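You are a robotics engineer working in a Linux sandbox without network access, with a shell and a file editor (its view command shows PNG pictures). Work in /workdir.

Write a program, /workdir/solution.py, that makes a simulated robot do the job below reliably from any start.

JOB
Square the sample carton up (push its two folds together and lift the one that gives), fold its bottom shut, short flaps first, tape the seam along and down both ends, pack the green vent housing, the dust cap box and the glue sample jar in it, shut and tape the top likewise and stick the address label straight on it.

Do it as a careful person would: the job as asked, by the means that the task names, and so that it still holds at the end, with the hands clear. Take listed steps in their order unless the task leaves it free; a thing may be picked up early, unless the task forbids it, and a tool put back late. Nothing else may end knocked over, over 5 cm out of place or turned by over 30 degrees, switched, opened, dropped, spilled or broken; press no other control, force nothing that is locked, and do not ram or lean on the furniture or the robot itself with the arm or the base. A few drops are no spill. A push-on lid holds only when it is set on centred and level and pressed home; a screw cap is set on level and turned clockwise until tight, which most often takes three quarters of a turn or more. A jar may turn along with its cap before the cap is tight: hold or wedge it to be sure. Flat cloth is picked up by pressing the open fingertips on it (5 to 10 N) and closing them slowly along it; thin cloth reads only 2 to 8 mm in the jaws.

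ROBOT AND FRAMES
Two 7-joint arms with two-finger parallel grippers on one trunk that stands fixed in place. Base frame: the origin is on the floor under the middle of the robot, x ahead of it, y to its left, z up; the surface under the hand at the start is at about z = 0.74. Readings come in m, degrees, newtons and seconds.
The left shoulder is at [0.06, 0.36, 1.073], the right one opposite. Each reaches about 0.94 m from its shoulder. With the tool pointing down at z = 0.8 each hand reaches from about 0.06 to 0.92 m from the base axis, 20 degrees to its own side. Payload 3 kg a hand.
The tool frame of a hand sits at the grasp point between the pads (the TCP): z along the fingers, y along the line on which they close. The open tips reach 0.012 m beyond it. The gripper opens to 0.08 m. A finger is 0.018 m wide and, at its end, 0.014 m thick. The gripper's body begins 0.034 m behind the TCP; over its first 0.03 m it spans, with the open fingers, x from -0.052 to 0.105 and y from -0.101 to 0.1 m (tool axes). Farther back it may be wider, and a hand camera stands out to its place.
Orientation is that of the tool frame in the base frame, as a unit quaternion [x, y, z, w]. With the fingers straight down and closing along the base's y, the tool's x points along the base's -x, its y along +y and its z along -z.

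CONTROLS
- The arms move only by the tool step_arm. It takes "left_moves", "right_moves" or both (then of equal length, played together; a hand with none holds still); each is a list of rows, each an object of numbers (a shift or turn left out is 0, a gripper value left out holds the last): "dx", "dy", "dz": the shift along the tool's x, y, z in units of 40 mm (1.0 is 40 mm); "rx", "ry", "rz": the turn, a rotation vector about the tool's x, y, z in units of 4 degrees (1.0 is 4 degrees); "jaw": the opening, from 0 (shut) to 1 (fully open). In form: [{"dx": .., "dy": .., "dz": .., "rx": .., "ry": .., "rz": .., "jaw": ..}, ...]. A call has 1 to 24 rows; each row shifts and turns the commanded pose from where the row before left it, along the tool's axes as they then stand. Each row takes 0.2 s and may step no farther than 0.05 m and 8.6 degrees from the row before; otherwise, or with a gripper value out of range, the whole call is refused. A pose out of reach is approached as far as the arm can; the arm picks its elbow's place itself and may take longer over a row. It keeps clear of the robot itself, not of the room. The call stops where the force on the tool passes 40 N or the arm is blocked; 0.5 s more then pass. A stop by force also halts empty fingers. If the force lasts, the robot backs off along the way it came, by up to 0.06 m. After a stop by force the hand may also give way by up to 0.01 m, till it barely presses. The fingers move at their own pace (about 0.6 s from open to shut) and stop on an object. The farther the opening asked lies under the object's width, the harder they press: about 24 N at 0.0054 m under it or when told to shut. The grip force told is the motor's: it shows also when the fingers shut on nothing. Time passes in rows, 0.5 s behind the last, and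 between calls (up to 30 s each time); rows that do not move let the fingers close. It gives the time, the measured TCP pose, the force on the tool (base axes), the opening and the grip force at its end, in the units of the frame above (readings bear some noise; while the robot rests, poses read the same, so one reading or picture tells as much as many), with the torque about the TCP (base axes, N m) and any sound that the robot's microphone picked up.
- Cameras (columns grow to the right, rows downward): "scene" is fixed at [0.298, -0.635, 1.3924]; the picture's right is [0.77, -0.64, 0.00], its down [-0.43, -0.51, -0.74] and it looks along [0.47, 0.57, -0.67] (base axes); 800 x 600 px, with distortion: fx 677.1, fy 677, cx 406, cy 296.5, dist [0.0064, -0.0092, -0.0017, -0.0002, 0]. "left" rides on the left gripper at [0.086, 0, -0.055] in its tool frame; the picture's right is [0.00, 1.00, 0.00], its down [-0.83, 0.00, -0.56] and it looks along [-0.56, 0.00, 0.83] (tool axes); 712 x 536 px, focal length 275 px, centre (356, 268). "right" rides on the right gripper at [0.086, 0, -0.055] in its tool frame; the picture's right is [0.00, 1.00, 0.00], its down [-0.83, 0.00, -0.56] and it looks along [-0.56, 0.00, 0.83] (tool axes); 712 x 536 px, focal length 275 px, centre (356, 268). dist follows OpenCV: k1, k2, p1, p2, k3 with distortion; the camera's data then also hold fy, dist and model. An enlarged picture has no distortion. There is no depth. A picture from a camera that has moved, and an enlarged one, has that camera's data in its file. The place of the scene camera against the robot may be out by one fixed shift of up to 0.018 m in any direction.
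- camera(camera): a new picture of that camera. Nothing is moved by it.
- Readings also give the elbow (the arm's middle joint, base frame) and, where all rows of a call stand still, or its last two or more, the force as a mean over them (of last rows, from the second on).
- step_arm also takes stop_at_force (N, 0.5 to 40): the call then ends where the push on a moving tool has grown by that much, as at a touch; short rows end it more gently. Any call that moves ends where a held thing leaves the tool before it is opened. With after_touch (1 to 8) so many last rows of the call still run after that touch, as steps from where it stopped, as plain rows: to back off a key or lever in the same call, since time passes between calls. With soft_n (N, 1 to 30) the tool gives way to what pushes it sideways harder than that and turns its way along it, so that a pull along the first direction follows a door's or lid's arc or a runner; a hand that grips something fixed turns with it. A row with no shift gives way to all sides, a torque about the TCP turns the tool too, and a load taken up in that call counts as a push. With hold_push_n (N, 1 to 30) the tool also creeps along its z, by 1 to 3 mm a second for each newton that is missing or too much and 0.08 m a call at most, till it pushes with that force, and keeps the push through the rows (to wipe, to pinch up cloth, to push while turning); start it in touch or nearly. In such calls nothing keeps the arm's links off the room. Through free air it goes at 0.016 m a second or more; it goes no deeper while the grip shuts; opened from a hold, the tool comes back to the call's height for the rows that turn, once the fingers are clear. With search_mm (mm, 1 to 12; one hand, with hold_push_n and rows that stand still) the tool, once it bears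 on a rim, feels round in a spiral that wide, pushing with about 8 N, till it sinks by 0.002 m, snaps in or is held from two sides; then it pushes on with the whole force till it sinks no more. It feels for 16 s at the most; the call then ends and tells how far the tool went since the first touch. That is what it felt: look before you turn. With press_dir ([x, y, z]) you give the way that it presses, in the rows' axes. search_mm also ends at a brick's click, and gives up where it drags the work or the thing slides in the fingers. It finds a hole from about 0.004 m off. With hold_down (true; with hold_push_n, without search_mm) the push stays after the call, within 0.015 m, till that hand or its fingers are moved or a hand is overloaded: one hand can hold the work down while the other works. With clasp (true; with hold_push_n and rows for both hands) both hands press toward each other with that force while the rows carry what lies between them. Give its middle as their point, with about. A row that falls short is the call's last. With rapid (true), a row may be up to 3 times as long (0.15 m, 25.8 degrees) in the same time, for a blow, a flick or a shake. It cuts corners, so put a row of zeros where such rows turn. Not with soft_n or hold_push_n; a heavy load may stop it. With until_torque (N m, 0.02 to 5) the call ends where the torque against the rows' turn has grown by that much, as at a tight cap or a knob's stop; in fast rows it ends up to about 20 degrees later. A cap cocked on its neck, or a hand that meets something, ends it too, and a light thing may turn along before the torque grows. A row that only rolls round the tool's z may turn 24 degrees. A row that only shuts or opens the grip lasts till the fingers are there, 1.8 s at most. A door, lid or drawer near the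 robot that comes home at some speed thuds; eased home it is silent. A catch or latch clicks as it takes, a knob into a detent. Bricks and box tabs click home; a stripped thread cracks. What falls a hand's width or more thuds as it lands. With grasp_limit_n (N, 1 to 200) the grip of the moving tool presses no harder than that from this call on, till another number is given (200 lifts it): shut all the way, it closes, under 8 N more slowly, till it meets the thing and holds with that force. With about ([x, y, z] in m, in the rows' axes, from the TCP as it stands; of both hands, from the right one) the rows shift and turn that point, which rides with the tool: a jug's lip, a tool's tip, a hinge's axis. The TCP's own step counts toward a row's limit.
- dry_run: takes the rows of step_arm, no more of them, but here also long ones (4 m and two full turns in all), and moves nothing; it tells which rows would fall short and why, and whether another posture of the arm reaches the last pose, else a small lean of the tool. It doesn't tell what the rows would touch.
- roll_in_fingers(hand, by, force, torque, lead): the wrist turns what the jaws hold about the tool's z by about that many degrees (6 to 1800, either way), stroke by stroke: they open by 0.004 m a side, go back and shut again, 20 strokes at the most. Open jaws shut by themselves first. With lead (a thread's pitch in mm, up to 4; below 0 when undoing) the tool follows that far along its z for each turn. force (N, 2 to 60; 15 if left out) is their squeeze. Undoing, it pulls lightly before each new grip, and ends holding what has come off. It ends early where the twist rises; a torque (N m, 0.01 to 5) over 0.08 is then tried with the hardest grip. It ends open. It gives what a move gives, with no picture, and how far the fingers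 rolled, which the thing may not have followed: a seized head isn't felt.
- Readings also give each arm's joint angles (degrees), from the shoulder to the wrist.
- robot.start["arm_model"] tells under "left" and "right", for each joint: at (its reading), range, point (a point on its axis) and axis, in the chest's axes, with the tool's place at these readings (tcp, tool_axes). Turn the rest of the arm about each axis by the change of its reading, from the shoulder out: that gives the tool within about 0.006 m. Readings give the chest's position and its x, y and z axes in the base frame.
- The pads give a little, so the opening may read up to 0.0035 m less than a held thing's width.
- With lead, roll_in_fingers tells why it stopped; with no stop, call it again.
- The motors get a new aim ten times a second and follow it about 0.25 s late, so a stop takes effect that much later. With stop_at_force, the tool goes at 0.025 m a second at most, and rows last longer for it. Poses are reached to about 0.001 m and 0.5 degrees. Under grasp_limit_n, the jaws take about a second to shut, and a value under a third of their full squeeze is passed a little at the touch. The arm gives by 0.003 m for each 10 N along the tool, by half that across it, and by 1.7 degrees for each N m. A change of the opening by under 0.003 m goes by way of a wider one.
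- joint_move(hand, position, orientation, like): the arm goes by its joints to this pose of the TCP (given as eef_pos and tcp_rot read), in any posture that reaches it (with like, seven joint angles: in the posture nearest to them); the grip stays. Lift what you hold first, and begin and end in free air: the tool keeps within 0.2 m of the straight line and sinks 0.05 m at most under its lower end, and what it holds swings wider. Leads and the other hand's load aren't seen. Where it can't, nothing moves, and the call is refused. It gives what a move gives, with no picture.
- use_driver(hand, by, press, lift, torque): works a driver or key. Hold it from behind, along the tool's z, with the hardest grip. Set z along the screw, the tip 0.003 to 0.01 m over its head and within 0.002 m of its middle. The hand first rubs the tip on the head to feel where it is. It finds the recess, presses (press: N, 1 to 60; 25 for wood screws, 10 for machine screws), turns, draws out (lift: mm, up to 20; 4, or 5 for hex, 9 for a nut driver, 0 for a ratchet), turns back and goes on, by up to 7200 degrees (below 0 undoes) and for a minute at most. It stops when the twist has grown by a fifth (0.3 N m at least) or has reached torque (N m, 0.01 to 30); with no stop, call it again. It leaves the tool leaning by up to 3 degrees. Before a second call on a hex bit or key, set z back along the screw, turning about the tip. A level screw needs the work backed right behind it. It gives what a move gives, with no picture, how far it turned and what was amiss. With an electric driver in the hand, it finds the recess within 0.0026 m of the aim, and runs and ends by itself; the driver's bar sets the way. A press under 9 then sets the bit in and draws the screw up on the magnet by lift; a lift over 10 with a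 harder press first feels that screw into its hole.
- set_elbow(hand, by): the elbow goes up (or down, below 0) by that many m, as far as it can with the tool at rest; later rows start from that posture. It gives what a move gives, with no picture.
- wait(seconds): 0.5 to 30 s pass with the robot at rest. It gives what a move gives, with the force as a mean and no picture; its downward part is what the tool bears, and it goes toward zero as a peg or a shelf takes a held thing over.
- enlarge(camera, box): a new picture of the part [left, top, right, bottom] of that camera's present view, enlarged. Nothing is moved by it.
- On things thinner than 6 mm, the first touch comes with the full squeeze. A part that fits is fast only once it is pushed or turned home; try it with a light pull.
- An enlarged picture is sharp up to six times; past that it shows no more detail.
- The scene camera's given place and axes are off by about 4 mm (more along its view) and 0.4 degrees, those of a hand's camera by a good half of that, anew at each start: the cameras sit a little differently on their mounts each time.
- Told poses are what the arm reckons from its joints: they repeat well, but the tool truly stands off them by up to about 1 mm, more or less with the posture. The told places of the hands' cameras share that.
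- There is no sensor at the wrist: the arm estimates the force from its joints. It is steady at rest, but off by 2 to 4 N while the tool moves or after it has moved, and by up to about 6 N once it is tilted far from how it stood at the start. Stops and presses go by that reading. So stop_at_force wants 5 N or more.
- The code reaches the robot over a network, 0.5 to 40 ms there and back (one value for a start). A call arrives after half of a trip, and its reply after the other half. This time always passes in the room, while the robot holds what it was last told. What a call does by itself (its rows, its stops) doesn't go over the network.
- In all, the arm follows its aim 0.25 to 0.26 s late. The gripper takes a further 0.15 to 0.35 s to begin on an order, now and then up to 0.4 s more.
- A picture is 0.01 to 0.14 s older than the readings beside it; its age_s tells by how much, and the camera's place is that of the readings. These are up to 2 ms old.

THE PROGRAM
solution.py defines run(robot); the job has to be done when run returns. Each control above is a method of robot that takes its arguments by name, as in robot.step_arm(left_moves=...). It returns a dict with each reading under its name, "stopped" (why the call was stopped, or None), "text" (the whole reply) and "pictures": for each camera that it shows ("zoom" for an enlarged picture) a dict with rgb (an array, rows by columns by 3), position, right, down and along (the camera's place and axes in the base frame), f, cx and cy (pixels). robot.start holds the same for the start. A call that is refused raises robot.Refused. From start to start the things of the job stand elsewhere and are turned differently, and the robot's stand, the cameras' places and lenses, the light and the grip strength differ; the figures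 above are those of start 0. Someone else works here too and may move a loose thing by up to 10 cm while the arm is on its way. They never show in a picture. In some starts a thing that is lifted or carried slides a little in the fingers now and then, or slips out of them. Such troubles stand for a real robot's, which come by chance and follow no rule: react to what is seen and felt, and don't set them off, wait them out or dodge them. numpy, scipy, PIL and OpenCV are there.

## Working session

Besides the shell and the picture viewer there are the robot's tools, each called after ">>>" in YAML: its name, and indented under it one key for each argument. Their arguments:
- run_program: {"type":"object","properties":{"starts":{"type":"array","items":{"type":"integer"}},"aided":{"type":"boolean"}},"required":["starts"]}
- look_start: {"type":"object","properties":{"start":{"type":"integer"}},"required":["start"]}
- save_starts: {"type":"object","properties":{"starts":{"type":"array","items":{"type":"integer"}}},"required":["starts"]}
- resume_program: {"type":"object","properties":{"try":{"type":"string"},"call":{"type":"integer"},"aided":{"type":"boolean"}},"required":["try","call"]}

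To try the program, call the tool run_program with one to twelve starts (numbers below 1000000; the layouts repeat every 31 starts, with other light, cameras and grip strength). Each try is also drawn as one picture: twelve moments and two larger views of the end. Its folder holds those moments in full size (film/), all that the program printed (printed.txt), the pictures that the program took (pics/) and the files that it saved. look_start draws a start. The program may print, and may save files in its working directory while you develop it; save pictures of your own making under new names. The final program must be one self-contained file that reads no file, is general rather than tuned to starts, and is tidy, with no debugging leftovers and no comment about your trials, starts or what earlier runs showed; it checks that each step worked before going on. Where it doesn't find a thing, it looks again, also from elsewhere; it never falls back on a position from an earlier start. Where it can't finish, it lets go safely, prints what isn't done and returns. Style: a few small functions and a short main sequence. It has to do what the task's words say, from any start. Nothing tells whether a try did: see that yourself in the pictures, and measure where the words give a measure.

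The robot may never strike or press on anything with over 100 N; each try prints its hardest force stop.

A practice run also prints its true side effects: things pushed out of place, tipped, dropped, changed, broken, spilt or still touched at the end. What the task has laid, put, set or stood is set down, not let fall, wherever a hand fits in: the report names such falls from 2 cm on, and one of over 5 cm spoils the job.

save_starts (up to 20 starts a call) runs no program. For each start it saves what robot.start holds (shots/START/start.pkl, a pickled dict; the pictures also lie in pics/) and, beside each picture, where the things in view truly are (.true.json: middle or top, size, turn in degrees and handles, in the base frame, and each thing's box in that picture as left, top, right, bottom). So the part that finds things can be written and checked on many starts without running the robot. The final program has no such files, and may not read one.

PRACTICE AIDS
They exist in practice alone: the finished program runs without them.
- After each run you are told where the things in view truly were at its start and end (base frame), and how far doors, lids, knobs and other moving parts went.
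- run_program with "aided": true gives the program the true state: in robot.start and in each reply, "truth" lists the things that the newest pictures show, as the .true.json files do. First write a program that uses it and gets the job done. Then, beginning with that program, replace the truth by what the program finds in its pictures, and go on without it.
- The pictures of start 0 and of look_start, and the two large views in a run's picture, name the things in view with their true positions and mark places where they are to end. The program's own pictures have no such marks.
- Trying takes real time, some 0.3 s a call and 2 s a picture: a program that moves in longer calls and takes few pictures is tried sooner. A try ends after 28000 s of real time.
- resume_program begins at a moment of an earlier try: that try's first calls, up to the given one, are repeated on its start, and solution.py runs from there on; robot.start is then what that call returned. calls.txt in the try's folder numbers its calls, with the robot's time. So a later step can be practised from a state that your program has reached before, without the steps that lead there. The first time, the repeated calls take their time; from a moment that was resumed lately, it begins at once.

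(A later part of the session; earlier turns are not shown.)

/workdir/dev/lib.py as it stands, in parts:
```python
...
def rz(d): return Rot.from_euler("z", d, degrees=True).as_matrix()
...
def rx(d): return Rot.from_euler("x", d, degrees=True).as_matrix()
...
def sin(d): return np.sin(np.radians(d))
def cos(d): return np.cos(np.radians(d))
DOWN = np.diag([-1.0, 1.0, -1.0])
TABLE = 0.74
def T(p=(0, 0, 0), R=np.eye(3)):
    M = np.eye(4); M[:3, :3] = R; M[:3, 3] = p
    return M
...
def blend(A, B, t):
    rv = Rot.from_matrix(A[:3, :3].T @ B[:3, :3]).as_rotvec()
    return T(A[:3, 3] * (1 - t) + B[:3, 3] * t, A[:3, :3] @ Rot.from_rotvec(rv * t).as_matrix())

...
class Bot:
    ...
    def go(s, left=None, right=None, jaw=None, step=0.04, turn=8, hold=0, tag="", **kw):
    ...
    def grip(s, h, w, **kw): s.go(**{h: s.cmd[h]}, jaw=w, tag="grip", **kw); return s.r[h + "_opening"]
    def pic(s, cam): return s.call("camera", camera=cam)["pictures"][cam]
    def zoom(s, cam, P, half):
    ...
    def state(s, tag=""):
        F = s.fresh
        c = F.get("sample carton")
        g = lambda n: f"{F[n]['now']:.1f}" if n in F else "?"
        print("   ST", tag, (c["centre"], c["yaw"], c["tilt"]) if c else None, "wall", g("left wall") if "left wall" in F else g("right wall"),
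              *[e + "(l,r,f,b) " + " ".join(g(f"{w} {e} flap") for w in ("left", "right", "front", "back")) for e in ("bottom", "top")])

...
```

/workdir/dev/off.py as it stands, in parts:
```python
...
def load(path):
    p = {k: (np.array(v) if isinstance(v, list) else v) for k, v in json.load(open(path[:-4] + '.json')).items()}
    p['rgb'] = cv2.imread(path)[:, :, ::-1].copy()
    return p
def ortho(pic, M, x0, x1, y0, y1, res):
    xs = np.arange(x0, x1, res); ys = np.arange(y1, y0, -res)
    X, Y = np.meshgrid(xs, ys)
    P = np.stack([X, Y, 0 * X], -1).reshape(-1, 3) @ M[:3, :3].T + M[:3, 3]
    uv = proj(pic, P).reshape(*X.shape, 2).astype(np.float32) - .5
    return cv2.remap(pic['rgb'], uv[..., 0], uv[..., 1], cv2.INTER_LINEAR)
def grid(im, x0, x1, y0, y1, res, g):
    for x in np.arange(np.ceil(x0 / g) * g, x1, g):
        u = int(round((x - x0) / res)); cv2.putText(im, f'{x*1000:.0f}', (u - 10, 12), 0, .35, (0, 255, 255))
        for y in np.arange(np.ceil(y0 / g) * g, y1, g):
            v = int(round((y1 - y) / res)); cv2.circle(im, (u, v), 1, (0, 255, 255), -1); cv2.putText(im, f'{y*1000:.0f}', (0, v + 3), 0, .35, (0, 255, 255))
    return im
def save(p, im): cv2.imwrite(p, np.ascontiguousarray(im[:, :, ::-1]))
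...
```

>>> run_program:
  starts: [17]
  aided: true

```text
start 17: the program ran to its end; ended at 80 s after 60 calls; force stops 0; side effects: none; picture: runs/016_start17/film.png
truly, at the start (base frame, m): sample carton middle [0.687, -0.195, 0.742], turned -98.0 degrees; green vent housing middle [0.57, 0.078, 0.755], turned -88.0 degrees; sample carton inside top [0.643, -0.189, 0.823], turned -98.0 degrees; dust cap box middle [0.677, 0.145, 0.758], turned -1.0 degrees; glue sample jar middle [0.888, -0.111, 0.762], turned -27.0 degrees; address label middle [0.89, 0.084, 0.815], turned -110.0 degrees; sample carton back bottom flap middle [0.574, -0.341, 0.751], turned to 0.0 degrees (shut 90.0, open 0.0); sample carton right bottom flap middle [0.573, -0.381, 0.745], turned to -0.0 degrees (shut 90.0, open 0.0); sample carton back wall middle [0.665, -0.353, 0.751], turned to 178.0 degrees (shut 90.0, open 0.0); sample carton right wall middle [0.659, -0.393, 0.745], turned to 2.0 degrees (shut 90.0, open 0.0); sample carton front bottom flap middle [0.597, -0.182, 0.742], turned to 0.0 degrees (shut 90.0, open 0.0); sample carton left bottom flap middle [0.606, -0.143, 0.748], turned to 0.0 degrees (shut 90.0, open 0.0); sample carton back top flap middle [0.755, -0.366, 0.751], turned to 0.0 degrees (shut 90.0, open 0.0); sample carton right top flap middle [0.746, -0.405, 0.745], turned to -0.0 degrees (shut 90.0, open 0.0); sample carton left wall middle [0.693, -0.155, 0.748], turned to 2.0 degrees (shut 90.0, open 0.0); sample carton front top flap middle [0.778, -0.208, 0.742], turned to 0.0 degrees (shut 90.0, open 0.0)
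truly, at the end (base frame, m): sample carton middle [0.688, -0.195, 0.742], turned -98.0 degrees; green vent housing middle [0.57, 0.078, 0.755], turned -88.0 degrees; sample carton inside top [0.644, -0.188, 0.823], turned -98.0 degrees; dust cap box middle [0.677, 0.145, 0.758], turned -1.0 degrees; glue sample jar middle [0.888, -0.111, 0.762], turned -27.0 degrees; address label middle [0.89, 0.084, 0.815], turned -110.0 degrees; sample carton back wall middle [0.666, -0.353, 0.751], turned to 178.0 degrees (shut 90.0, open 0.0); sample carton back bottom flap middle [0.575, -0.34, 0.751], turned to 0.0 degrees (shut 90.0, open 0.0); sample carton right wall middle [0.66, -0.393, 0.745], turned to 2.0 degrees (shut 90.0, open 0.0); sample carton front bottom flap middle [0.598, -0.182, 0.742], turned to 0.0 degrees (shut 90.0, open 0.0); sample carton back top flap middle [0.756, -0.366, 0.751], turned to 0.0 degrees (shut 90.0, open 0.0); sample carton left wall middle [0.694, -0.155, 0.748], turned to 2.0 degrees (shut 90.0, open 0.0); sample carton right bottom flap middle [0.574, -0.381, 0.745], turned to 0.0 degrees (shut 90.0, open 0.0); sample carton front top flap middle [0.779, -0.207, 0.742], turned to 0.0 degrees (shut 90.0, open 0.0); sample carton left bottom flap middle [0.607, -0.143, 0.748], turned to 0.0 degrees (shut 90.0, open 0.0); sample carton right top flap middle [0.747, -0.405, 0.745], turned to 0.0 degrees (shut 90.0, open 0.0)
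truly, parts that move: sample carton back bottom flap turns from 90 (shut) to 0 (open) degrees: 0 at the start, 0 to 0 on the way, 0 at the end; sample carton right bottom flap turns from 90 (shut) to 0 (open) degrees: -0 at the start, -0 to -0 on the way, 0 at the end; sample carton back wall turns from 90 (shut) to 0 (open) degrees: 178 at the start, 178 to 178 on the way, 178 at the end; sample carton right wall turns from 90 (shut) to 0 (open) degrees: 2 at the start, 2 to 2 on the way, 2 at the end; sample carton front bottom flap turns from 90 (shut) to 0 (open) degrees: 0 at the start, 0 to 0.1 on the way, 0 at the end; sample carton left bottom flap turns from 90 (shut) to 0 (open) degrees: 0 at the start, 0 to 0 on the way, 0 at the end; sample carton back top flap turns from 90 (shut) to 0 (open) degrees: 0 at the start, 0 to 0 on the way, 0 at the end; sample carton right top flap turns from 90 (shut) to 0 (open) degrees: -0 at the start, -0 to -0 on the way, 0 at the end
```

```bash
cd /workdir && ./pr 170 ; python3 - <<'E'
exec(open('/workdir/dev/off.py').read())
import glob
fs=sorted(glob.glob(sorted(glob.glob('runs/*'))[-1]+'/pics/*zoom.png'))
out=[]
for f,y in zip(fs,(-.25,-.28)):
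    M=T([.62,y,.9],rx(90))
    out.append(grid(ortho(load(f),M,-.13,.13,-.02,.2,.0004),-.13,.13,-.02,.2,.0004,.02))
save('v/m.jpg',np.hstack(out))
E
```

```text
runs/016_start17
-90 0 0.0133 [-0.1 -0.4 -1.3] [-0.1, 0.2, 0.06]
-90 40 0.0161 [-0.5 -1.6 0.2] [0.12, 0.02, 0.04]
-90 50 0.0158 [-0.4 -1. -1.5] [0.26, 0.12, 0.09]
-90 60 0.0218 [-1.8 -0.8 0.9] [0.07, -0.01, 0.01]
-90 70 0.0337 [-1. 0.5 2.8] [-0.1, 0.03, 0.12]
0 30 0.0182 [ 1.7 -0.2 0.1] [-0.04, 0.02, 0.14]
0 45 0.0411 [-0.5 -0.5 -0.1] [0.08, 0.11, 0.04]
90 25 0.016 [-0.8 -1.2 -0.8] [0.32, -0.01, -0.07]
90 35 0.0161 [-0.3 -0.6 -0.3] [0.18, 0.04, 0.12]
90 50 0.0391 [-1.8 0.2 0.7] [0.05, 0.1, -0.06]
90 70 0.0781 [-0.6 -1.1 1.3] [-0.17, 0.1, 0.09]
```

View /workdir/v/m.jpg

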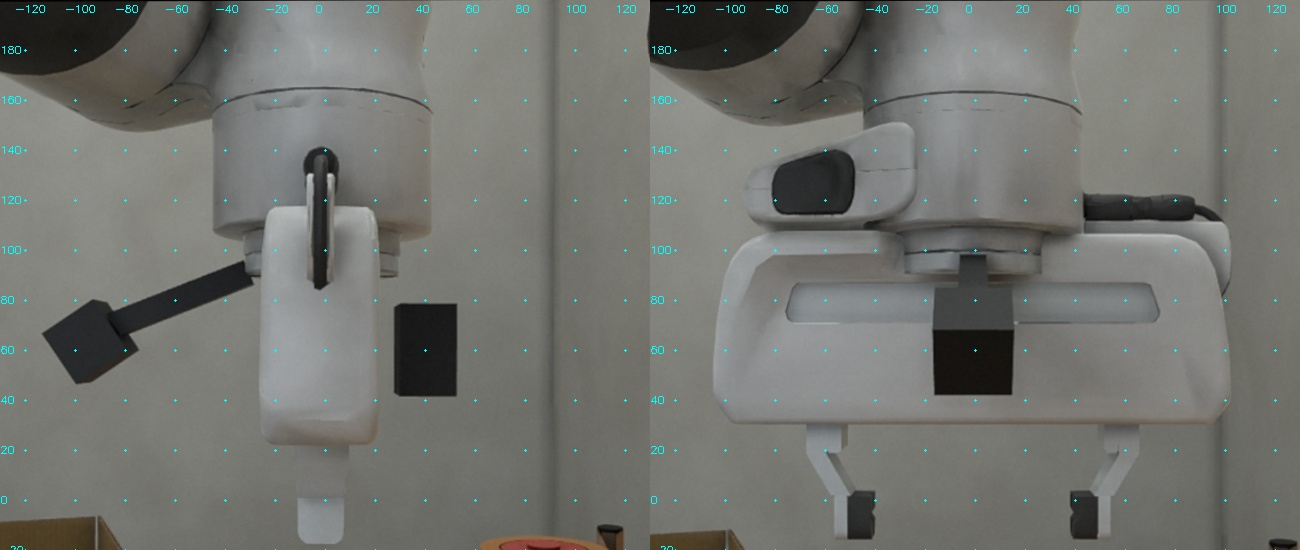

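```bash
cd /workdir
cat > dev/fo.py <<'E'

def bframe(b):
    # carton frame on the table: +y along the seam toward the left hand
    c = lambda n: np.array(b.T[n]["centre"])
    i = b.T["inside"]; yaw = (b.T["sample carton"]["yaw"] + 90 + 45) % 180 - 45
    F = b.fresh
    if "left wall" in F and "right wall" in F:
        m = (c("left wall") + c("right wall")) / 2; d = c("left wall") - c("right wall")
        yaw = (np.degrees(np.arctan2(d[1], d[0])) - 90 + 45) % 180 - 45
    else: m = i["top"]; print("   (from inside)")
    print("   B", np.round(m, 4), round(yaw, 1))
    return T([m[0], m[1], TABLE], rz(yaw))

def swing(b, B0, B1):
    at = lambda B, z: B @ T([0, -.1215, z], DOWN)
    b.go(right=at(B0, .3), jaw=.03)
    b.go(right=at(B0, .238), step=.02)
    b.grip("right", 0)
    b.go(right=[at(blend(B0, B1, t), .24) for t in np.linspace(0, 1, 20)], tag="swing"); b.state()
    b.grip("right", .03)
    b.go(right=at(B1, .3))

def endpush(B, s, hz, a, r):
    # inner fingertip on the short flap at end s, flap angle a
    y = .12 - r * sin(a) + .003 * cos(a); z = hz + r * cos(a) + .003 * sin(a)
    return B @ T([0, s * (y + np.interp(a, [80, 100], [.054, .04])), z + .012], DOWN)

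def sidepush(B, s, y, hz, a, r):
    x = .08 - r * sin(a) + .003 * cos(a); z = hz + r * cos(a) + .003 * sin(a)
    return B @ T([s * (x + np.interp(a, [80, 100], [.054, .04])), y, z + .012], rz(-90) @ DOWN)
E
cat > dev/e1.py <<'E'

def run(robot):
    b = Bot(robot)
    b.pic("scene"); b.pic("left"); b.pic("right")
    B0 = bframe(b)
    b.go(left=T([.55, .1, 1.08], DOWN))
    swing(b, B0, T([.69, -.2, TABLE], rz(65)))
    B = bframe(b)
    hz = .178
    out = lambda s, z: B @ T([0, s * .19, z], DOWN)
    b.go(left=out(1, .31), right=out(-1, .31), jaw=.08)
    b.go(left=out(1, .25), right=out(-1, .25))
    R = lambda a: np.interp(a, [0, 90], [.06, .038])
    def sweep(a0, a1):
        aa = np.linspace(a0, a1, int(abs(a1 - a0) / 6) + 1)
        b.go(left=[endpush(B, 1, hz, a, R(a)) for a in aa], right=[endpush(B, -1, hz, a, R(a)) for a in aa], hold=2, tag=f"short{a1}"); b.state()
    for a0, a1 in ((0, 45), (45, -5), (0, 90), (90, 10), (10, 125), (125, 40)):
        sweep(a0, a1)
        if a1 == 125: b.pic("scene")
    b.go(left=out(1, .33), right=out(-1, .33))
    b.pic("scene"); b.pic("left"); b.pic("right"); b.state()
E
./mk dev/fo.py dev/e1.py
```

```text
(no output)
```

>>> resume_program:
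  try: "015_start17"
  call: 48
  aided: true

```text
start 17: the program ran to its end; ended at 107 s after 11 calls; force stops 0; side effects: none; picture: runs/017_start17/film.png
truly, at the start (base frame, m): sample carton middle [0.687, -0.195, 0.742], turned -98.0 degrees; green vent housing middle [0.57, 0.078, 0.755], turned -88.0 degrees; sample carton inside top [0.643, -0.189, 0.823], turned -98.0 degrees; dust cap box middle [0.677, 0.145, 0.758], turned -1.0 degrees; glue sample jar middle [0.888, -0.111, 0.762], turned -27.0 degrees; address label middle [0.89, 0.084, 0.815], turned -110.0 degrees; sample carton back bottom flap middle [0.574, -0.341, 0.751], turned to 0.0 degrees (shut 90.0, open 0.0); sample carton right bottom flap middle [0.573, -0.381, 0.745], turned to -0.0 degrees (shut 90.0, open 0.0); sample carton back wall middle [0.665, -0.353, 0.751], turned to 178.0 degrees (shut 90.0, open 0.0); sample carton right wall middle [0.659, -0.393, 0.745], turned to 2.0 degrees (shut 90.0, open 0.0); sample carton front bottom flap middle [0.597, -0.182, 0.742], turned to 0.0 degrees (shut 90.0, open 0.0); sample carton left bottom flap middle [0.606, -0.143, 0.748], turned to 0.0 degrees (shut 90.0, open 0.0); sample carton back top flap middle [0.755, -0.366, 0.751], turned to 0.0 degrees (shut 90.0, open 0.0); sample carton right top flap middle [0.746, -0.405, 0.745], turned to -0.0 degrees (shut 90.0, open 0.0); sample carton left wall middle [0.693, -0.155, 0.748], turned to 2.0 degrees (shut 90.0, open 0.0); sample carton front top flap middle [0.778, -0.208, 0.742], turned to 0.0 degrees (shut 90.0, open 0.0)
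truly, at the end (base frame, m): sample carton middle [0.656, -0.275, 0.871], turned -25.0 degrees; green vent housing middle [0.57, 0.078, 0.755], turned -88.0 degrees; sample carton inside top [0.691, -0.201, 0.916], turned -25.0 degrees; dust cap box middle [0.677, 0.145, 0.758], turned -1.0 degrees; glue sample jar middle [0.888, -0.111, 0.762], turned -27.0 degrees; address label middle [0.89, 0.084, 0.815], turned -110.0 degrees; sample carton right bottom flap middle [0.801, -0.253, 0.959], turned to -0.4 degrees (shut 90.0, open 0.0); sample carton left bottom flap middle [0.581, -0.148, 0.959], turned to -0.0 degrees (shut 90.0, open 0.0); sample carton right wall middle [0.801, -0.252, 0.871], turned to 90.3 degrees (shut 90.0, open 0.0); sample carton front bottom flap middle [0.656, -0.275, 0.963], turned to 0.1 degrees (shut 90.0, open 0.0); sample carton back bottom flap middle [0.725, -0.126, 0.963], turned to 0.0 degrees (shut 90.0, open 0.0); sample carton left wall middle [0.581, -0.148, 0.871], turned to 90.3 degrees (shut 90.0, open 0.0); sample carton back wall middle [0.725, -0.126, 0.871], turned to 89.7 degrees (shut 90.0, open 0.0); sample carton right top flap middle [0.801, -0.252, 0.784], turned to -0.0 degrees (shut 90.0, open 0.0); sample carton left top flap middle [0.581, -0.148, 0.784], turned to -0.0 degrees (shut 90.0, open 0.0); sample carton front top flap middle [0.657, -0.274, 0.78], turned to 0.4 degrees (shut 90.0, open 0.0)
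truly, parts that move: sample carton back bottom flap turns from 90 (shut) to 0 (open) degrees: 0 at the start, 0 to 0 on the way, 0 at the end; sample carton right bottom flap turns from 90 (shut) to 0 (open) degrees: -0 at the start, -0.4 to -0 on the way, -0.4 at the end; sample carton back wall turns from 90 (shut) to 0 (open) degrees: 178 at the start, 47.3 to 178 on the way, 89.7 at the end; sample carton right wall turns from 90 (shut) to 0 (open) degrees: 2 at the start, 2 to 132.7 on the way, 90.3 at the end; sample carton front bottom flap turns from 90 (shut) to 0 (open) degrees: 0 at the start, 0 to 0.1 on the way, 0.1 at the end; sample carton left bottom flap turns from 90 (shut) to 0 (open) degrees: 0 at the start, 0 to 0 on the way, -0 at the end; sample carton back top flap turns from 90 (shut) to 0 (open) degrees: 0 at the start, 0 to 0.7 on the way, 0.2 at the end; sample carton right top flap turns from 90 (shut) to 0 (open) degrees: -0 at the start, -0 to -0 on the way, -0 at the end
```

```bash
cd /workdir && ./pr 170 | sed -E 's/ q\[[^]]*\]?//' ; ./mo 2 560 -4
```

```text
runs/017_start17
 B [ 0.683 -0.2275 0.871 ] 0.5
#4 93s l [ 550 100 1079] e[ 0 0 -1] a0.4 F[ 0 -1 1] o0.04
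#5 96s r [ 684 -349 1040] e[1 0 0] a0.3 F[-1 -1 -1] o0.03
#6 97s r [ 684 -349 978] e[1 0 0] a0.3 F[2 0 0] o0.03
#7 98s grip r [ 684 -349 978] e[0 0 0] a0.3 F[-1 1 0] o0.0031
#8 103s swing r [ 800 -251 980] e[0 1 1] a0.3 F[-2 0 -2] o0.0031
 ST ([0.656, -0.274, 0.873], -25.0, 90) wall 90.5 bottom(l,r,f,b) -0.0 -0.4 0.1 0.0 top(l,r,f,b) ? -0.0 0.4 0.2
#9 104s grip r [ 800 -251 981] e[0 0 1] a0.3 F[-1 0 -2] o0.0302
#10 105s r [ 800 -251 1041] e[0 0 1] a0.4 F[0 0 0] o0.0302
 B [ 0.691 -0.2 0.871] 64.7
#11 107s l [ 526 -70 1056] e[ 7 48 6] a14.4 F[-1 1 0] o0.0801 right hand out of reach, approached as far as the arm can: row 7 (row 7:
#11 107s r [ 839 -271 1047] e[-24 10 -3] a0.3 F[ 0 0 -2] o0.0801 right hand out of reach, approached as far as the arm can: row 7 (row 
Traceback (most recent call last):
 File "solution.py", line 172, in run
 try: _run(robot)
 ~~~~^^^^^^^
 File "solution.py", line 158, in run
 b.go(left=out(1, .31), right=out(-1, .31), jaw=.08)
 ~~~~^^^^^^^^^^^^^^^^^^^^^^^^^^^^^^^^^^^^^^^^^^^^^^^
 File "solution.py", line 76, in go
 if "out of reach" in r["text"]: raise RuntimeError(r["text"][r["text"].index("out of reach"):][:500])
 ^^^^^^^^^^^^^^^^^^^^^^^^^^^^^^^^^^^^^^^^^^^^^^^^^^^^^^^^^^^^^^^^^^^^^
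RuntimeError: out of reach, approached as far as the arm can: row 7 (row 7: the arm is stretched; short by 0.01 m and 0.0 degrees)
left joints allow a turn about the tools z of: [340.0, -20.0]
right joints allow a turn about the tools z of: [180.0, -150.0]
chest position: [-0.0001, -0.0001, 1.0731]
chest axes: [[1.0, -0.0001, 0.0], [0.0001, 1.0, 0.0], [0.0, 0.0, 1.0]]
```

View /workdir/v/m.jpg

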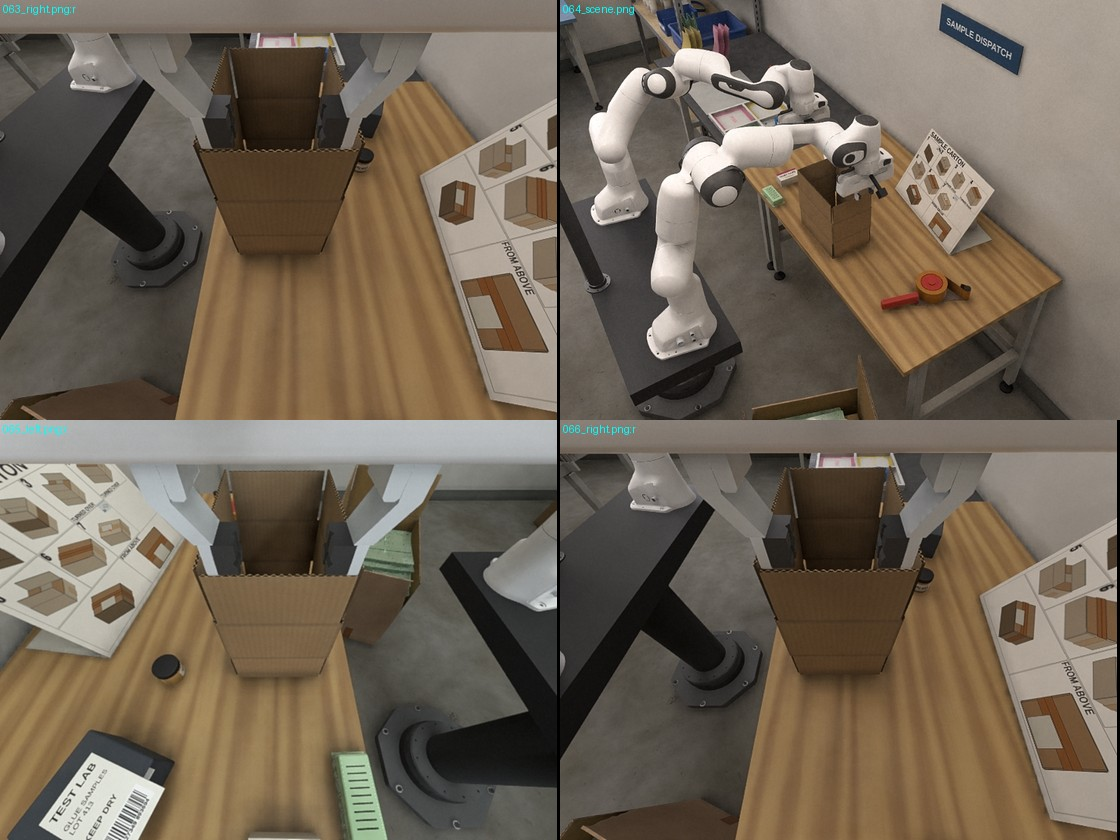

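```bash
cd /workdir && cat > dev/e1.py <<'E'

def run(robot):
    b = Bot(robot)
    b.pic("scene")
    B = T([.691, -.2, TABLE], rz(64.7))
    hz = .178
    out = lambda s, z, y=.145: B @ T([0, s * y, z], DOWN)
    b.go(left=out(1, .29), right=out(-1, .29), jaw=0)
    b.go(left=out(1, .25), right=out(-1, .25))
    b.pic("left"); b.pic("right")
    b.go(left=out(1, .245, .166), right=out(-1, .245, .166))
    b.go(left=out(1, .245, .166), right=out(-1, .245, .166), jaw=.08, hold=3); b.state()
    R = lambda a: np.interp(a, [0, 90], [.056, .038])
    def sweep(a0, a1):
        aa = np.linspace(a0, a1, int(abs(a1 - a0) / 6) + 1)
        b.go(left=[endpush(B, 1, hz, a, R(a)) for a in aa], right=[endpush(B, -1, hz, a, R(a)) for a in aa], hold=2, tag=f"short{a1}"); b.state()
    for a0, a1 in ((12, 45), (45, 12), (12, 90), (90, 12), (12, 125), (125, 40)):
        sweep(a0, a1)
        if a1 == 125: b.pic("scene")
    b.go(left=out(1, .29), right=out(-1, .29))
    b.pic("scene"); b.pic("left"); b.pic("right"); b.state()
E
./mk dev/fo.py dev/e1.py
```

```text
(no output)
```

>>> resume_program:
  try: "017_start17"
  call: 58
  aided: true

```text
start 17: the program ran to its end; ended at 133 s after 18 calls; force stops 0; side effects: none; picture: runs/018_start17/film.png
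truly, at the start (base frame, m): sample carton middle [0.687, -0.195, 0.742], turned -98.0 degrees; green vent housing middle [0.57, 0.078, 0.755], turned -88.0 degrees; sample carton inside top [0.643, -0.189, 0.823], turned -98.0 degrees; dust cap box middle [0.677, 0.145, 0.758], turned -1.0 degrees; glue sample jar middle [0.888, -0.111, 0.762], turned -27.0 degrees; address label middle [0.89, 0.084, 0.815], turned -110.0 degrees; sample carton back bottom flap middle [0.574, -0.341, 0.751], turned to 0.0 degrees (shut 90.0, open 0.0); sample carton right bottom flap middle [0.573, -0.381, 0.745], turned to -0.0 degrees (shut 90.0, open 0.0); sample carton back wall middle [0.665, -0.353, 0.751], turned to 178.0 degrees (shut 90.0, open 0.0); sample carton right wall middle [0.659, -0.393, 0.745], turned to 2.0 degrees (shut 90.0, open 0.0); sample carton front bottom flap middle [0.597, -0.182, 0.742], turned to 0.0 degrees (shut 90.0, open 0.0); sample carton left bottom flap middle [0.606, -0.143, 0.748], turned to 0.0 degrees (shut 90.0, open 0.0); sample carton back top flap middle [0.755, -0.366, 0.751], turned to 0.0 degrees (shut 90.0, open 0.0); sample carton right top flap middle [0.746, -0.405, 0.745], turned to -0.0 degrees (shut 90.0, open 0.0); sample carton left wall middle [0.693, -0.155, 0.748], turned to 2.0 degrees (shut 90.0, open 0.0); sample carton front top flap middle [0.778, -0.208, 0.742], turned to 0.0 degrees (shut 90.0, open 0.0)
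truly, at the end (base frame, m): sample carton middle [0.655, -0.279, 0.871], turned -25.0 degrees; green vent housing middle [0.57, 0.078, 0.755], turned -88.0 degrees; sample carton inside top [0.69, -0.205, 0.916], turned -25.0 degrees; dust cap box middle [0.677, 0.145, 0.758], turned -1.0 degrees; glue sample jar middle [0.888, -0.111, 0.762], turned -27.0 degrees; address label middle [0.89, 0.084, 0.815], turned -110.0 degrees; sample carton right bottom flap middle [0.768, -0.242, 0.938], turned to 61.2 degrees (shut 90.0, open 0.0); sample carton left bottom flap middle [0.612, -0.168, 0.938], turned to 60.7 degrees (shut 90.0, open 0.0); sample carton right wall middle [0.8, -0.257, 0.871], turned to 89.7 degrees (shut 90.0, open 0.0); sample carton left wall middle [0.58, -0.153, 0.871], turned to 89.7 degrees (shut 90.0, open 0.0); sample carton back bottom flap middle [0.726, -0.131, 0.963], turned to 0.0 degrees (shut 90.0, open 0.0); sample carton front bottom flap middle [0.655, -0.279, 0.963], turned to -0.5 degrees (shut 90.0, open 0.0); sample carton back wall middle [0.726, -0.131, 0.871], turned to 90.3 degrees (shut 90.0, open 0.0); sample carton right top flap middle [0.8, -0.257, 0.784], turned to -0.0 degrees (shut 90.0, open 0.0); sample carton left top flap middle [0.58, -0.153, 0.784], turned to -0.0 degrees (shut 90.0, open 0.0); sample carton back top flap middle [0.725, -0.132, 0.78], turned to 0.7 degrees (shut 90.0, open 0.0)
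truly, parts that move: sample carton back bottom flap turns from 90 (shut) to 0 (open) degrees: 0 at the start, 0 to 0 on the way, 0 at the end; sample carton right bottom flap turns from 90 (shut) to 0 (open) degrees: -0 at the start, -0.4 to 115.4 on the way, 61.2 at the end; sample carton back wall turns from 90 (shut) to 0 (open) degrees: 178 at the start, 89.5 to 178 on the way, 90.3 at the end; sample carton right wall turns from 90 (shut) to 0 (open) degrees: 2 at the start, 2 to 90.5 on the way, 89.7 at the end; sample carton front bottom flap turns from 90 (shut) to 0 (open) degrees: 0 at the start, -0.5 to 0.5 on the way, -0.5 at the end; sample carton left bottom flap turns from 90 (shut) to 0 (open) degrees: 0 at the start, 0 to 114 on the way, 60.7 at the end; sample carton back top flap turns from 90 (shut) to 0 (open) degrees: 0 at the start, 0 to 0.7 on the way, 0.7 at the end; sample carton right top flap turns from 90 (shut) to 0 (open) degrees: -0 at the start, -0 to -0 on the way, -0 at the end
```

```bash
cd /workdir && ./pr 170 | sed -E 's/ q\[[^]]*\]?//' ; ./mo 2 560 -4
```

```text
runs/018_start17
#2 108s l [ 561 -138 1031] e[1 1 1] a0.4 F[-2 1 0] o0.0
#2 108s r [ 821 -262 1030] e[-1 0 0] a0.2 F[-2 -1 0] o0.0
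#3 108s l [ 560 -138 991] e[0 0 1] a0.4 F[-2 0 1] o0.0
#3 108s r [ 822 -262 990] e[0 0 0] a0.2 F[-1 1 1] o0.0
#6 109s l [ 541 -129 985] e[0 0 0] a0.5 F[-2 0 0] o0.0
#6 109s r [ 841 -270 984] e[0 1 0] a0.3 F[-1 0 -1] o0.0
#7 111s l [ 540 -129 985] e[-1 0 0] a0.4 F[-4 1 1] o0.0798
#7 111s r [ 841 -272 985] e[ 0 -1 0] a0.2 F[2 0 0] o0.0798
 ST ([0.656, -0.275, 0.871], -25.0, 90) wall 90.2 bottom(l,r,f,b) 11.4 11.9 0.1 0.0 top(l,r,f,b) -0.0 -0.0 0.4 ?
#8 114s short45 l [ 563 -140 971] e[ 1 -1 5] a1.3 F[-3 1 7] o0.0801
#8 114s short45 r [ 819 -261 969] e[-1 0 3] a0.4 F[0 0 7] o0.0801
 ST ([0.656, -0.275, 0.871], -25.0, 90) wall 90.1 bottom(l,r,f,b) 41.2 43.1 0.1 0.0 top(l,r,f,b) -0.0 -0.0 0.3 ?
#9 116s short12 l [ 542 -130 983] e[ 1 -1 0] a0.5 F[-1 0 1] o0.0801
#9 116s short12 r [ 840 -271 982] e[-1 0 -1] a0.2 F[-1 0 -1] o0.0801
 ST ([0.656, -0.274, 0.871], -25.0, 90) wall 90.1 bottom(l,r,f,b) 18.4 19.5 0.1 0.0 top(l,r,f,b) -0.0 -0.0 0.4 ?
#10 119s short90 l [ 574 -145 935] e[0 0 2] a0.7 F[-3 0 4] o0.0795
#10 119s short90 r [ 807 -256 934] e[ 0 -1 1] a0.4 F[1 0 3] o0.0795
 ST ([0.655, -0.275, 0.871], -26.0, 90) wall 90.2 bottom(l,r,f,b) 84.9 86.5 0.0 0.0 top(l,r,f,b) -0.0 -0.0 0.9 ?
#11 123s short12 l [ 542 -129 984] e[1 0 0] a0.5 F[0 0 0] o0.0801
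#11 123s short12 r [ 840 -271 983] e[-1 0 0] a0.2 F[-1 0 0] o0.0801
 ST ([0.655, -0.275, 0.871], -25.0, 90) wall 90.2 bottom(l,r,f,b) 43.1 44.0 0.0 0.0 top(l,r,f,b) -0.0 -0.0 0.4 ?
#12 128s short125 l [ 577 -147 915] e[ 1 -1 4] a1.4 F[-5 2 9] o0.0798
#12 128s short125 r [ 806 -255 915] e[ 0 -1 5] a0.9 F[5 0 7] o0.0798
 ST ([0.655, -0.276, 0.871], -25.0, 90) wall 90.2 bottom(l,r,f,b) 114.0 115.4 0.5 0.0 top(l,r,f,b) -0.0 -0.0 ? 0.2
#14 132s short40 l [ 561 -138 969] e[ 1 -1 1] a0.5 F[-1 -1 0] o0.0801
#14 132s short40 r [ 821 -262 968] e[-1 0 0] a0.2 F[0 1 0] o0.0801
 ST ([0.655, -0.279, 0.871], -25.0, 90) wall 89.7 bottom(l,r,f,b) 60.7 61.2 -0.5 0.0 top(l,r,f,b) -0.0 -0.0 ? 0.7
#15 133s l [ 561 -138 1031] e[1 0 1] a0.5 F[-2 0 0] o0.0801
#15 133s r [ 821 -262 1030] e[-1 0 0] a0.3 F[ 0 -2 -2] o0.0801
 ST ([0.655, -0.279, 0.871], -25.0, 90) wall 89.7 bottom(l,r,f,b) 60.7 61.2 -0.5 0.0 top(l,r,f,b) -0.0 -0.0 ? 0.7
```

View /workdir/v/m.jpg

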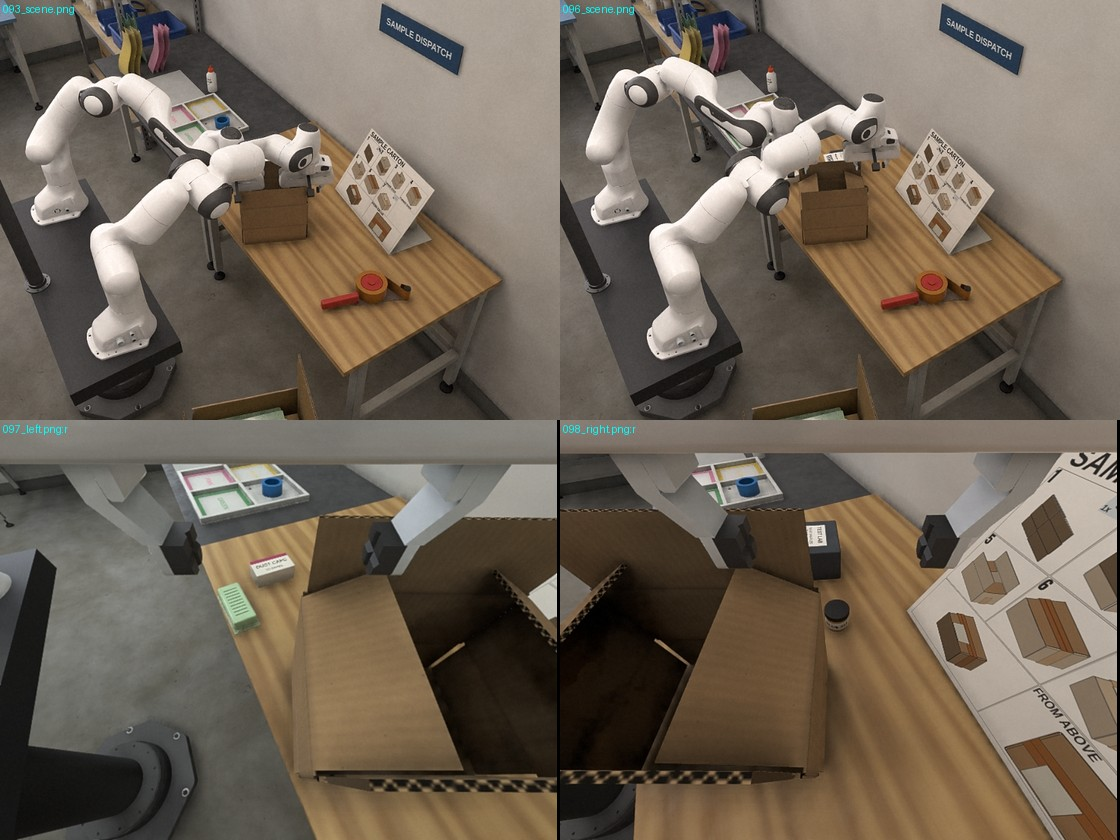

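```bash
cd /workdir && cat >> dev/fo.py <<'E'

def sidepush(B, s, hz, a, r, t=25):
    x = .08 - r * sin(a) + .003 * cos(a); z = hz + r * cos(a) + .003 * sin(a)
    return B @ T([s * x, 0, z], rz(-90) @ rx(-s * t) @ rz(-s * 90) @ DOWN) @ T([.009 * np.clip((90 - t - a) / 10, -1, 1), 0, -.012])
E
cat > dev/e1.py <<'E'

def run(robot):
    b = Bot(robot)
    b.pic("scene"); b.pic("left")
    B = bframe(b)
    hz = .182
    up = T([0, 0, .06])
    b.go(left=[B @ T([.12, .12, .3], rz(-45) @ DOWN), up @ sidepush(B, 1, hz, -15, .06)], right=[B @ T([-.12, -.12, .3], DOWN), up @ sidepush(B, -1, hz, -15, .06)], jaw=.06)
    b.go(left=sidepush(B, 1, hz, -15, .06), right=sidepush(B, -1, hz, -15, .06))
    R = lambda a: np.interp(a, [0, 90], [.06, .04])
    def sweep(a0, a1):
        aa = np.linspace(a0, a1, int(abs(a1 - a0) / 5) + 1)
        b.go(left=[sidepush(B, 1, hz, a, R(a)) for a in aa], right=[sidepush(B, -1, hz, a, R(a)) for a in aa], hold=2, tag=f"long{a1}"); b.state()
    for a0, a1 in ((0, 10), (10, 20), (20, 30), (30, 60), (60, 90), (90, 105), (105, 30)):
        sweep(a0, a1)
        if a1 == 90: b.pic("scene"); b.pic("left")
    b.go(left=up @ b.cmd["left"], right=up @ b.cmd["right"])
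    b.pic("scene"); b.pic("left"); b.state()
E
./mk dev/fo.py dev/e1.py
```

```text
(no output)
```

>>> resume_program:
  try: "018_start17"
  call: 76
  aided: true

```text
start 17: the program ran to its end; ended at 138 s after 3 calls; force stops 0; side effects: none; picture: runs/019_start17/film.png
truly, at the start (base frame, m): sample carton middle [0.687, -0.195, 0.742], turned -98.0 degrees; green vent housing middle [0.57, 0.078, 0.755], turned -88.0 degrees; sample carton inside top [0.643, -0.189, 0.823], turned -98.0 degrees; dust cap box middle [0.677, 0.145, 0.758], turned -1.0 degrees; glue sample jar middle [0.888, -0.111, 0.762], turned -27.0 degrees; address label middle [0.89, 0.084, 0.815], turned -110.0 degrees; sample carton back bottom flap middle [0.574, -0.341, 0.751], turned to 0.0 degrees (shut 90.0, open 0.0); sample carton right bottom flap middle [0.573, -0.381, 0.745], turned to -0.0 degrees (shut 90.0, open 0.0); sample carton back wall middle [0.665, -0.353, 0.751], turned to 178.0 degrees (shut 90.0, open 0.0); sample carton right wall middle [0.659, -0.393, 0.745], turned to 2.0 degrees (shut 90.0, open 0.0); sample carton front bottom flap middle [0.597, -0.182, 0.742], turned to 0.0 degrees (shut 90.0, open 0.0); sample carton left bottom flap middle [0.606, -0.143, 0.748], turned to 0.0 degrees (shut 90.0, open 0.0); sample carton back top flap middle [0.755, -0.366, 0.751], turned to 0.0 degrees (shut 90.0, open 0.0); sample carton right top flap middle [0.746, -0.405, 0.745], turned to -0.0 degrees (shut 90.0, open 0.0); sample carton left wall middle [0.693, -0.155, 0.748], turned to 2.0 degrees (shut 90.0, open 0.0); sample carton front top flap middle [0.778, -0.208, 0.742], turned to 0.0 degrees (shut 90.0, open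 0.0)
truly, at the end (base frame, m): sample carton middle [0.655, -0.279, 0.871], turned -25.0 degrees; green vent housing middle [0.57, 0.078, 0.755], turned -88.0 degrees; sample carton inside top [0.69, -0.205, 0.916], turned -25.0 degrees; dust cap box middle [0.677, 0.145, 0.758], turned -1.0 degrees; glue sample jar middle [0.888, -0.111, 0.762], turned -27.0 degrees; sample carton back bottom flap middle [0.726, -0.131, 0.963], turned to 0.0 degrees (shut 90.0, open 0.0); sample carton front bottom flap middle [0.655, -0.279, 0.963], turned to -0.5 degrees (shut 90.0, open 0.0); sample carton left bottom flap middle [0.612, -0.168, 0.938], turned to 60.7 degrees (shut 90.0, open 0.0); sample carton right bottom flap middle [0.768, -0.242, 0.938], turned to 61.2 degrees (shut 90.0, open 0.0); sample carton back wall middle [0.726, -0.131, 0.871], turned to 90.3 degrees (shut 90.0, open 0.0); sample carton left wall middle [0.58, -0.153, 0.871], turned to 89.7 degrees (shut 90.0, open 0.0); sample carton right wall middle [0.8, -0.257, 0.871], turned to 89.7 degrees (shut 90.0, open 0.0); sample carton back top flap middle [0.725, -0.132, 0.78], turned to 0.7 degrees (shut 90.0, open 0.0); sample carton front top flap middle [0.655, -0.278, 0.78], turned to 1.6 degrees (shut 90.0, open 0.0); sample carton left top flap middle [0.58, -0.153, 0.784], turned to -0.0 degrees (shut 90.0, open 0.0); sample carton right top flap middle [0.8, -0.257, 0.784], turned to -0.0 degrees (shut 90.0, open 0.0)
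truly, parts that move: sample carton back bottom flap turns from 90 (shut) to 0 (open) degrees: 0 at the start, 0 to 0 on the way, 0 at the end; sample carton right bottom flap turns from 90 (shut) to 0 (open) degrees: -0 at the start, -0.4 to 115.4 on the way, 61.2 at the end; sample carton back wall turns from 90 (shut) to 0 (open) degrees: 178 at the start, 89.7 to 178 on the way, 90.3 at the end; sample carton right wall turns from 90 (shut) to 0 (open) degrees: 2 at the start, 2 to 90.3 on the way, 89.7 at the end; sample carton front bottom flap turns from 90 (shut) to 0 (open) degrees: 0 at the start, -0.5 to 0.5 on the way, -0.5 at the end; sample carton left bottom flap turns from 90 (shut) to 0 (open) degrees: 0 at the start, 0 to 114 on the way, 60.7 at the end; sample carton back top flap turns from 90 (shut) to 0 (open) degrees: 0 at the start, 0 to 0.7 on the way, 0.7 at the end; sample carton right top flap turns from 90 (shut) to 0 (open) degrees: -0 at the start, -0 to -0 on the way, -0 at the end
```

```bash
cd /workdir && ./pr 190 ; ./mo 2 560 -4
```

```text
runs/019_start17
 B [ 0.69 -0.205 0.871] 64.7
#3 138s l [ 727 -98 1045] e[-11 6 -2] a13.0 F[-3 2 -1] o0.0599 q[ 18 68 45 24 -19 87 -67] left hand out of reach, approached as far as the arm can: row 23 (row 23: the arm is stret
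#3 138s r [ 648 -309 1047] e[ 6 -3 1] a1.9 F[1 1 1] o0.0599 q[-35 5 36 120 24 47 -79] left hand out of reach, approached as far as the arm can: row 23 (row 23: the arm is stretched; s
^^^^^^^^^^^^^^^^^^^^^^^^^^^^^^^^^^^^^^^^^^^^^^^^^^^^^^^^^^^^^^^^^^^^^^^^^^^^^^^^^^^^^^^^^^^^^^^^^^^^^^^^^^^^^^^^^^^^^^^^^^^^^^^^^^^^^^^
 File "solution.py", line 76, in go
 if "out of reach" in r["text"]: raise RuntimeError(r["text"][r["text"].index("out of reach"):][:500])
 ^^^^^^^^^^^^^^^^^^^^^^^^^^^^^^^^^^^^^^^^^^^^^^^^^^^^^^^^^^^^^^^^^^^^^
RuntimeError: out of reach, approached as far as the arm can: row 23 (row 23: the arm is stretched; short by 0.006 m and 6.0 degrees)
right_eef_pos: [0.6481, -0.3091, 1.0471]
right_tcp_rot: [-0.524, 0.828, 0.106, 0.17]
right_force: [1.2, 1.2, 0.6]
right_moment: [0.05, 0.08, -0.03]
right_opening: 0.0599
right_gripper_force: 0.1
right_joint angles: [-34.9, 5.3, 36.1, 120.5, 24.1, 47.2, -79.0]
right_elbow: [0.1663, -0.3749, 1.382]
left joints allow a turn about the tools z of: [140.0, -190.0]
right joints allow
```

```bash
cd /workdir && cat >> dev/fo.py <<'E'

def sidepush(B, s, hz, a, r, t=25):
    x = .08 - r * sin(a) + .003 * cos(a); z = hz + r * cos(a) + .003 * sin(a)
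    p = 18 if s > 0 else 0
    return B @ T([s * x, 0, z + .012 * sin(p)], rx(-p) @ rz(-90) @ rx(-s * t) @ rz(-s * 90) @ DOWN) @ T([.009 * np.clip((90 - t - a) / 10, -1, 1), 0, -.012])
E
sed -i 's/jaw=.06)/jaw=dict(left=0, right=.06))/; s/\[B @ T(\[.12, .12, .3\], rz(-45) @ DOWN), /[/; s/\[B @ T(\[-.12, -.12, .3\], DOWN), /[/' dev/e1.py
./mk dev/fo.py dev/e1.py
```

```text
(no output)
```

>>> resume_program:
  try: "019_start17"
  call: 79
  aided: true

```text
start 17: the program ran to its end; ended at 145 s after 7 calls; force stops 1, the hardest at 45 N; side effects: lab carton back bottom is still touched; lab carton front bottom is still touched; picture: runs/020_start17/film.png
truly, at the start (base frame, m): sample carton middle [0.687, -0.195, 0.742], turned -98.0 degrees; green vent housing middle [0.57, 0.078, 0.755], turned -88.0 degrees; sample carton inside top [0.643, -0.189, 0.823], turned -98.0 degrees; dust cap box middle [0.677, 0.145, 0.758], turned -1.0 degrees; glue sample jar middle [0.888, -0.111, 0.762], turned -27.0 degrees; address label middle [0.89, 0.084, 0.815], turned -110.0 degrees; sample carton back bottom flap middle [0.574, -0.341, 0.751], turned to 0.0 degrees (shut 90.0, open 0.0); sample carton right bottom flap middle [0.573, -0.381, 0.745], turned to -0.0 degrees (shut 90.0, open 0.0); sample carton back wall middle [0.665, -0.353, 0.751], turned to 178.0 degrees (shut 90.0, open 0.0); sample carton right wall middle [0.659, -0.393, 0.745], turned to 2.0 degrees (shut 90.0, open 0.0); sample carton front bottom flap middle [0.597, -0.182, 0.742], turned to 0.0 degrees (shut 90.0, open 0.0); sample carton left bottom flap middle [0.606, -0.143, 0.748], turned to 0.0 degrees (shut 90.0, open 0.0); sample carton back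 top flap middle [0.755, -0.366, 0.751], turned to 0.0 degrees (shut 90.0, open 0.0); sample carton right top flap middle [0.746, -0.405, 0.745], turned to -0.0 degrees (shut 90.0, open 0.0); sample carton left wall middle [0.693, -0.155, 0.748], turned to 2.0 degrees (shut 90.0, open 0.0); sample carton front top flap middle [0.778, -0.208, 0.742], turned to 0.0 degrees (shut 90.0, open 0.0)
truly, at the end (base frame, m): sample carton middle [0.66, -0.277, 0.872], turned -25.0 degrees; green vent housing middle [0.57, 0.078, 0.755], turned -88.0 degrees; dust cap box middle [0.677, 0.145, 0.758], turned -1.0 degrees; glue sample jar middle [0.888, -0.111, 0.762], turned -27.0 degrees; address label middle [0.89, 0.084, 0.815], turned -110.0 degrees; sample carton front bottom flap middle [0.661, -0.273, 0.963], turned to 4.9 degrees (shut 90.0, open 0.0); sample carton back bottom flap middle [0.729, -0.132, 0.963], turned to 5.0 degrees (shut 90.0, open 0.0); sample carton back wall middle [0.73, -0.129, 0.871], turned to 90.1 degrees (shut 90.0, open 0.0); sample carton right bottom flap middle [0.773, -0.24, 0.938], turned to 61.2 degrees (shut 90.0, open 0.0); sample carton left bottom flap middle [0.617, -0.166, 0.938], turned to 60.7 degrees (shut 90.0, open 0.0); sample carton left wall middle [0.585, -0.15, 0.872], turned to 89.9 degrees (shut 90.0, open 0.0); sample carton front top flap middle [0.659, -0.278, 0.781], turned to -1.1 degrees (shut 90.0, open 0.0); sample carton back top flap middle [0.73, -0.13, 0.78], turned to 1.3 degrees (shut 90.0, open 0.0); sample carton right top flap middle [0.805, -0.256, 0.784], turned to -0.0 degrees (shut 90.0, open 0.0); sample carton left top flap middle [0.585, -0.151, 0.784], turned to -0.0 degrees (shut 90.0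, open 0.0); label feeder middle [0.914, 0.075, 0.777], turned -110.0 degrees
truly, parts that move: sample carton back bottom flap turns from 90 (shut) to 0 (open) degrees: 0 at the start, 0 to 5.2 on the way, 5 at the end; sample carton right bottom flap turns from 90 (shut) to 0 (open) degrees: -0 at the start, -0 to 61.2 on the way, 61.2 at the end; sample carton back wall turns from 90 (shut) to 0 (open) degrees: 178 at the start, 90.1 to 178 on the way, 90.1 at the end; sample carton right wall turns from 90 (shut) to 0 (open) degrees: 2 at the start, 2 to 89.9 on the way, 89.9 at the end; sample carton front bottom flap turns from 90 (shut) to 0 (open) degrees: 0 at the start, -0.5 to 5.2 on the way, 4.9 at the end; sample carton left bottom flap turns from 90 (shut) to 0 (open) degrees: 0 at the start, 0 to 60.8 on the way, 60.7 at the end; sample carton back top flap turns from 90 (shut) to 0 (open) degrees: 0 at the start, 0 to 2.6 on the way, 1.3 at the end; sample carton right top flap turns from 90 (shut) to 0 (open) degrees: -0 at the start, -0 to -0 on the way, -0 at the end
```

```bash
cd /workdir && ./pr 170 | sed -E 's/ q\[[^]]*\]?//' ; ./mo 2 560 -4
```

```text
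runs/020_start17
 B [ 0.69 -0.205 0.871] 64.7
#3 140s l [ 735 -102 1050] e[0 1 0] a0.3 F[0 2 1] o0.0
#3 140s r [ 642 -306 1046] e[0 0 0] a0.3 F[-1 1 -2] o0.0599
#4 141s l [ 736 -103 989] e[0 0 0] a0.3 F[-3 0 1] o0.0
#4 141s r [ 642 -306 986] e[-1 0 0] a0.4 F[ 0 -1 -1] o0.0599
#5 142s long10 l [ 728 -121 992] e[4 5 2] a0.5 F[ 2 10 4] o0.0
#5 142s long10 r [ 652 -287 987] e[-1 -4 1] a0.1 F[ -5 -11 4] o0.0599
 ST ([0.656, -0.279, 0.871], -25.0, 90) wall 89.9 bottom(l,r,f,b) 60.7 61.2 5.1 5.1 top(l,r,f,b) -0.0 ? 0.9 1.7
#6 144s long20 l [ 730 -120 992] e[ 9 15 7] a1.1 F[ 5 25 9] o0.0
#6 144s long20 r [ 654 -286 987] e[ -3 -11 4] a0.2 F[-16 -23 7] o0.0602
 ST ([0.658, -0.277, 0.871], -25.0, 90) wall 89.9 bottom(l,r,f,b) 60.8 61.2 5.2 5.2 top(l,r,f,b) ? -0.0 -0.3 2.6
#7 145s long30 l [ 732 -118 992] e[15 23 11] a1.5 F[-2 3 2] o0.0 stopped in row 4 (right hand): the force on the tool passed its limit a
#7 145s long30 r [ 656 -286 985] e[ -4 -18 8] a0.3 F[-3 -2 -1] o0.0599 stopped in row 4 (right hand): the force on the tool passed its l
back (most recent call last):
 File "solution.py", line 178, in run
 try: _run(robot)
 ~~~~^^^^^^^
 File "solution.py", line 171, in run
 sweep(a0, a1)
 ~~~~~^^^^^^^^
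 File "solution.py", line 169, in sweep
 b.go(left=[sidepush(B, 1, hz, a, R(a)) for a in aa], right=[sidepush(B, -1, hz, a, R(a)) for a in aa], hold=2, tag=f"long{a1}"); b.state()
 ~~~~^^^^^^^^^^^^^^^^^^^^^^^^^^^^^^^^^^^^^^^^^^^^^^^^^^^^^^^^^^^^^^^^^^^^^^^^^^^^^^^^^^^^^^^^^^^^^^^^^^^^^^^^^^^^^^^^^^^^^^^^^^^
 File "solution.py", line 77, in go
 if r["stopped"] and "as was asked" not in r["stopped"]: raise RuntimeError(r["stopped"])
 ^^^^^^^^^^^^^^^^^^^^^^^^^^^^^^^^
RuntimeError: stopped in row 4 (right hand): the force on the tool passed its limit at 45 N (the readings are from after the stop); the commanded pose is now the measured
```

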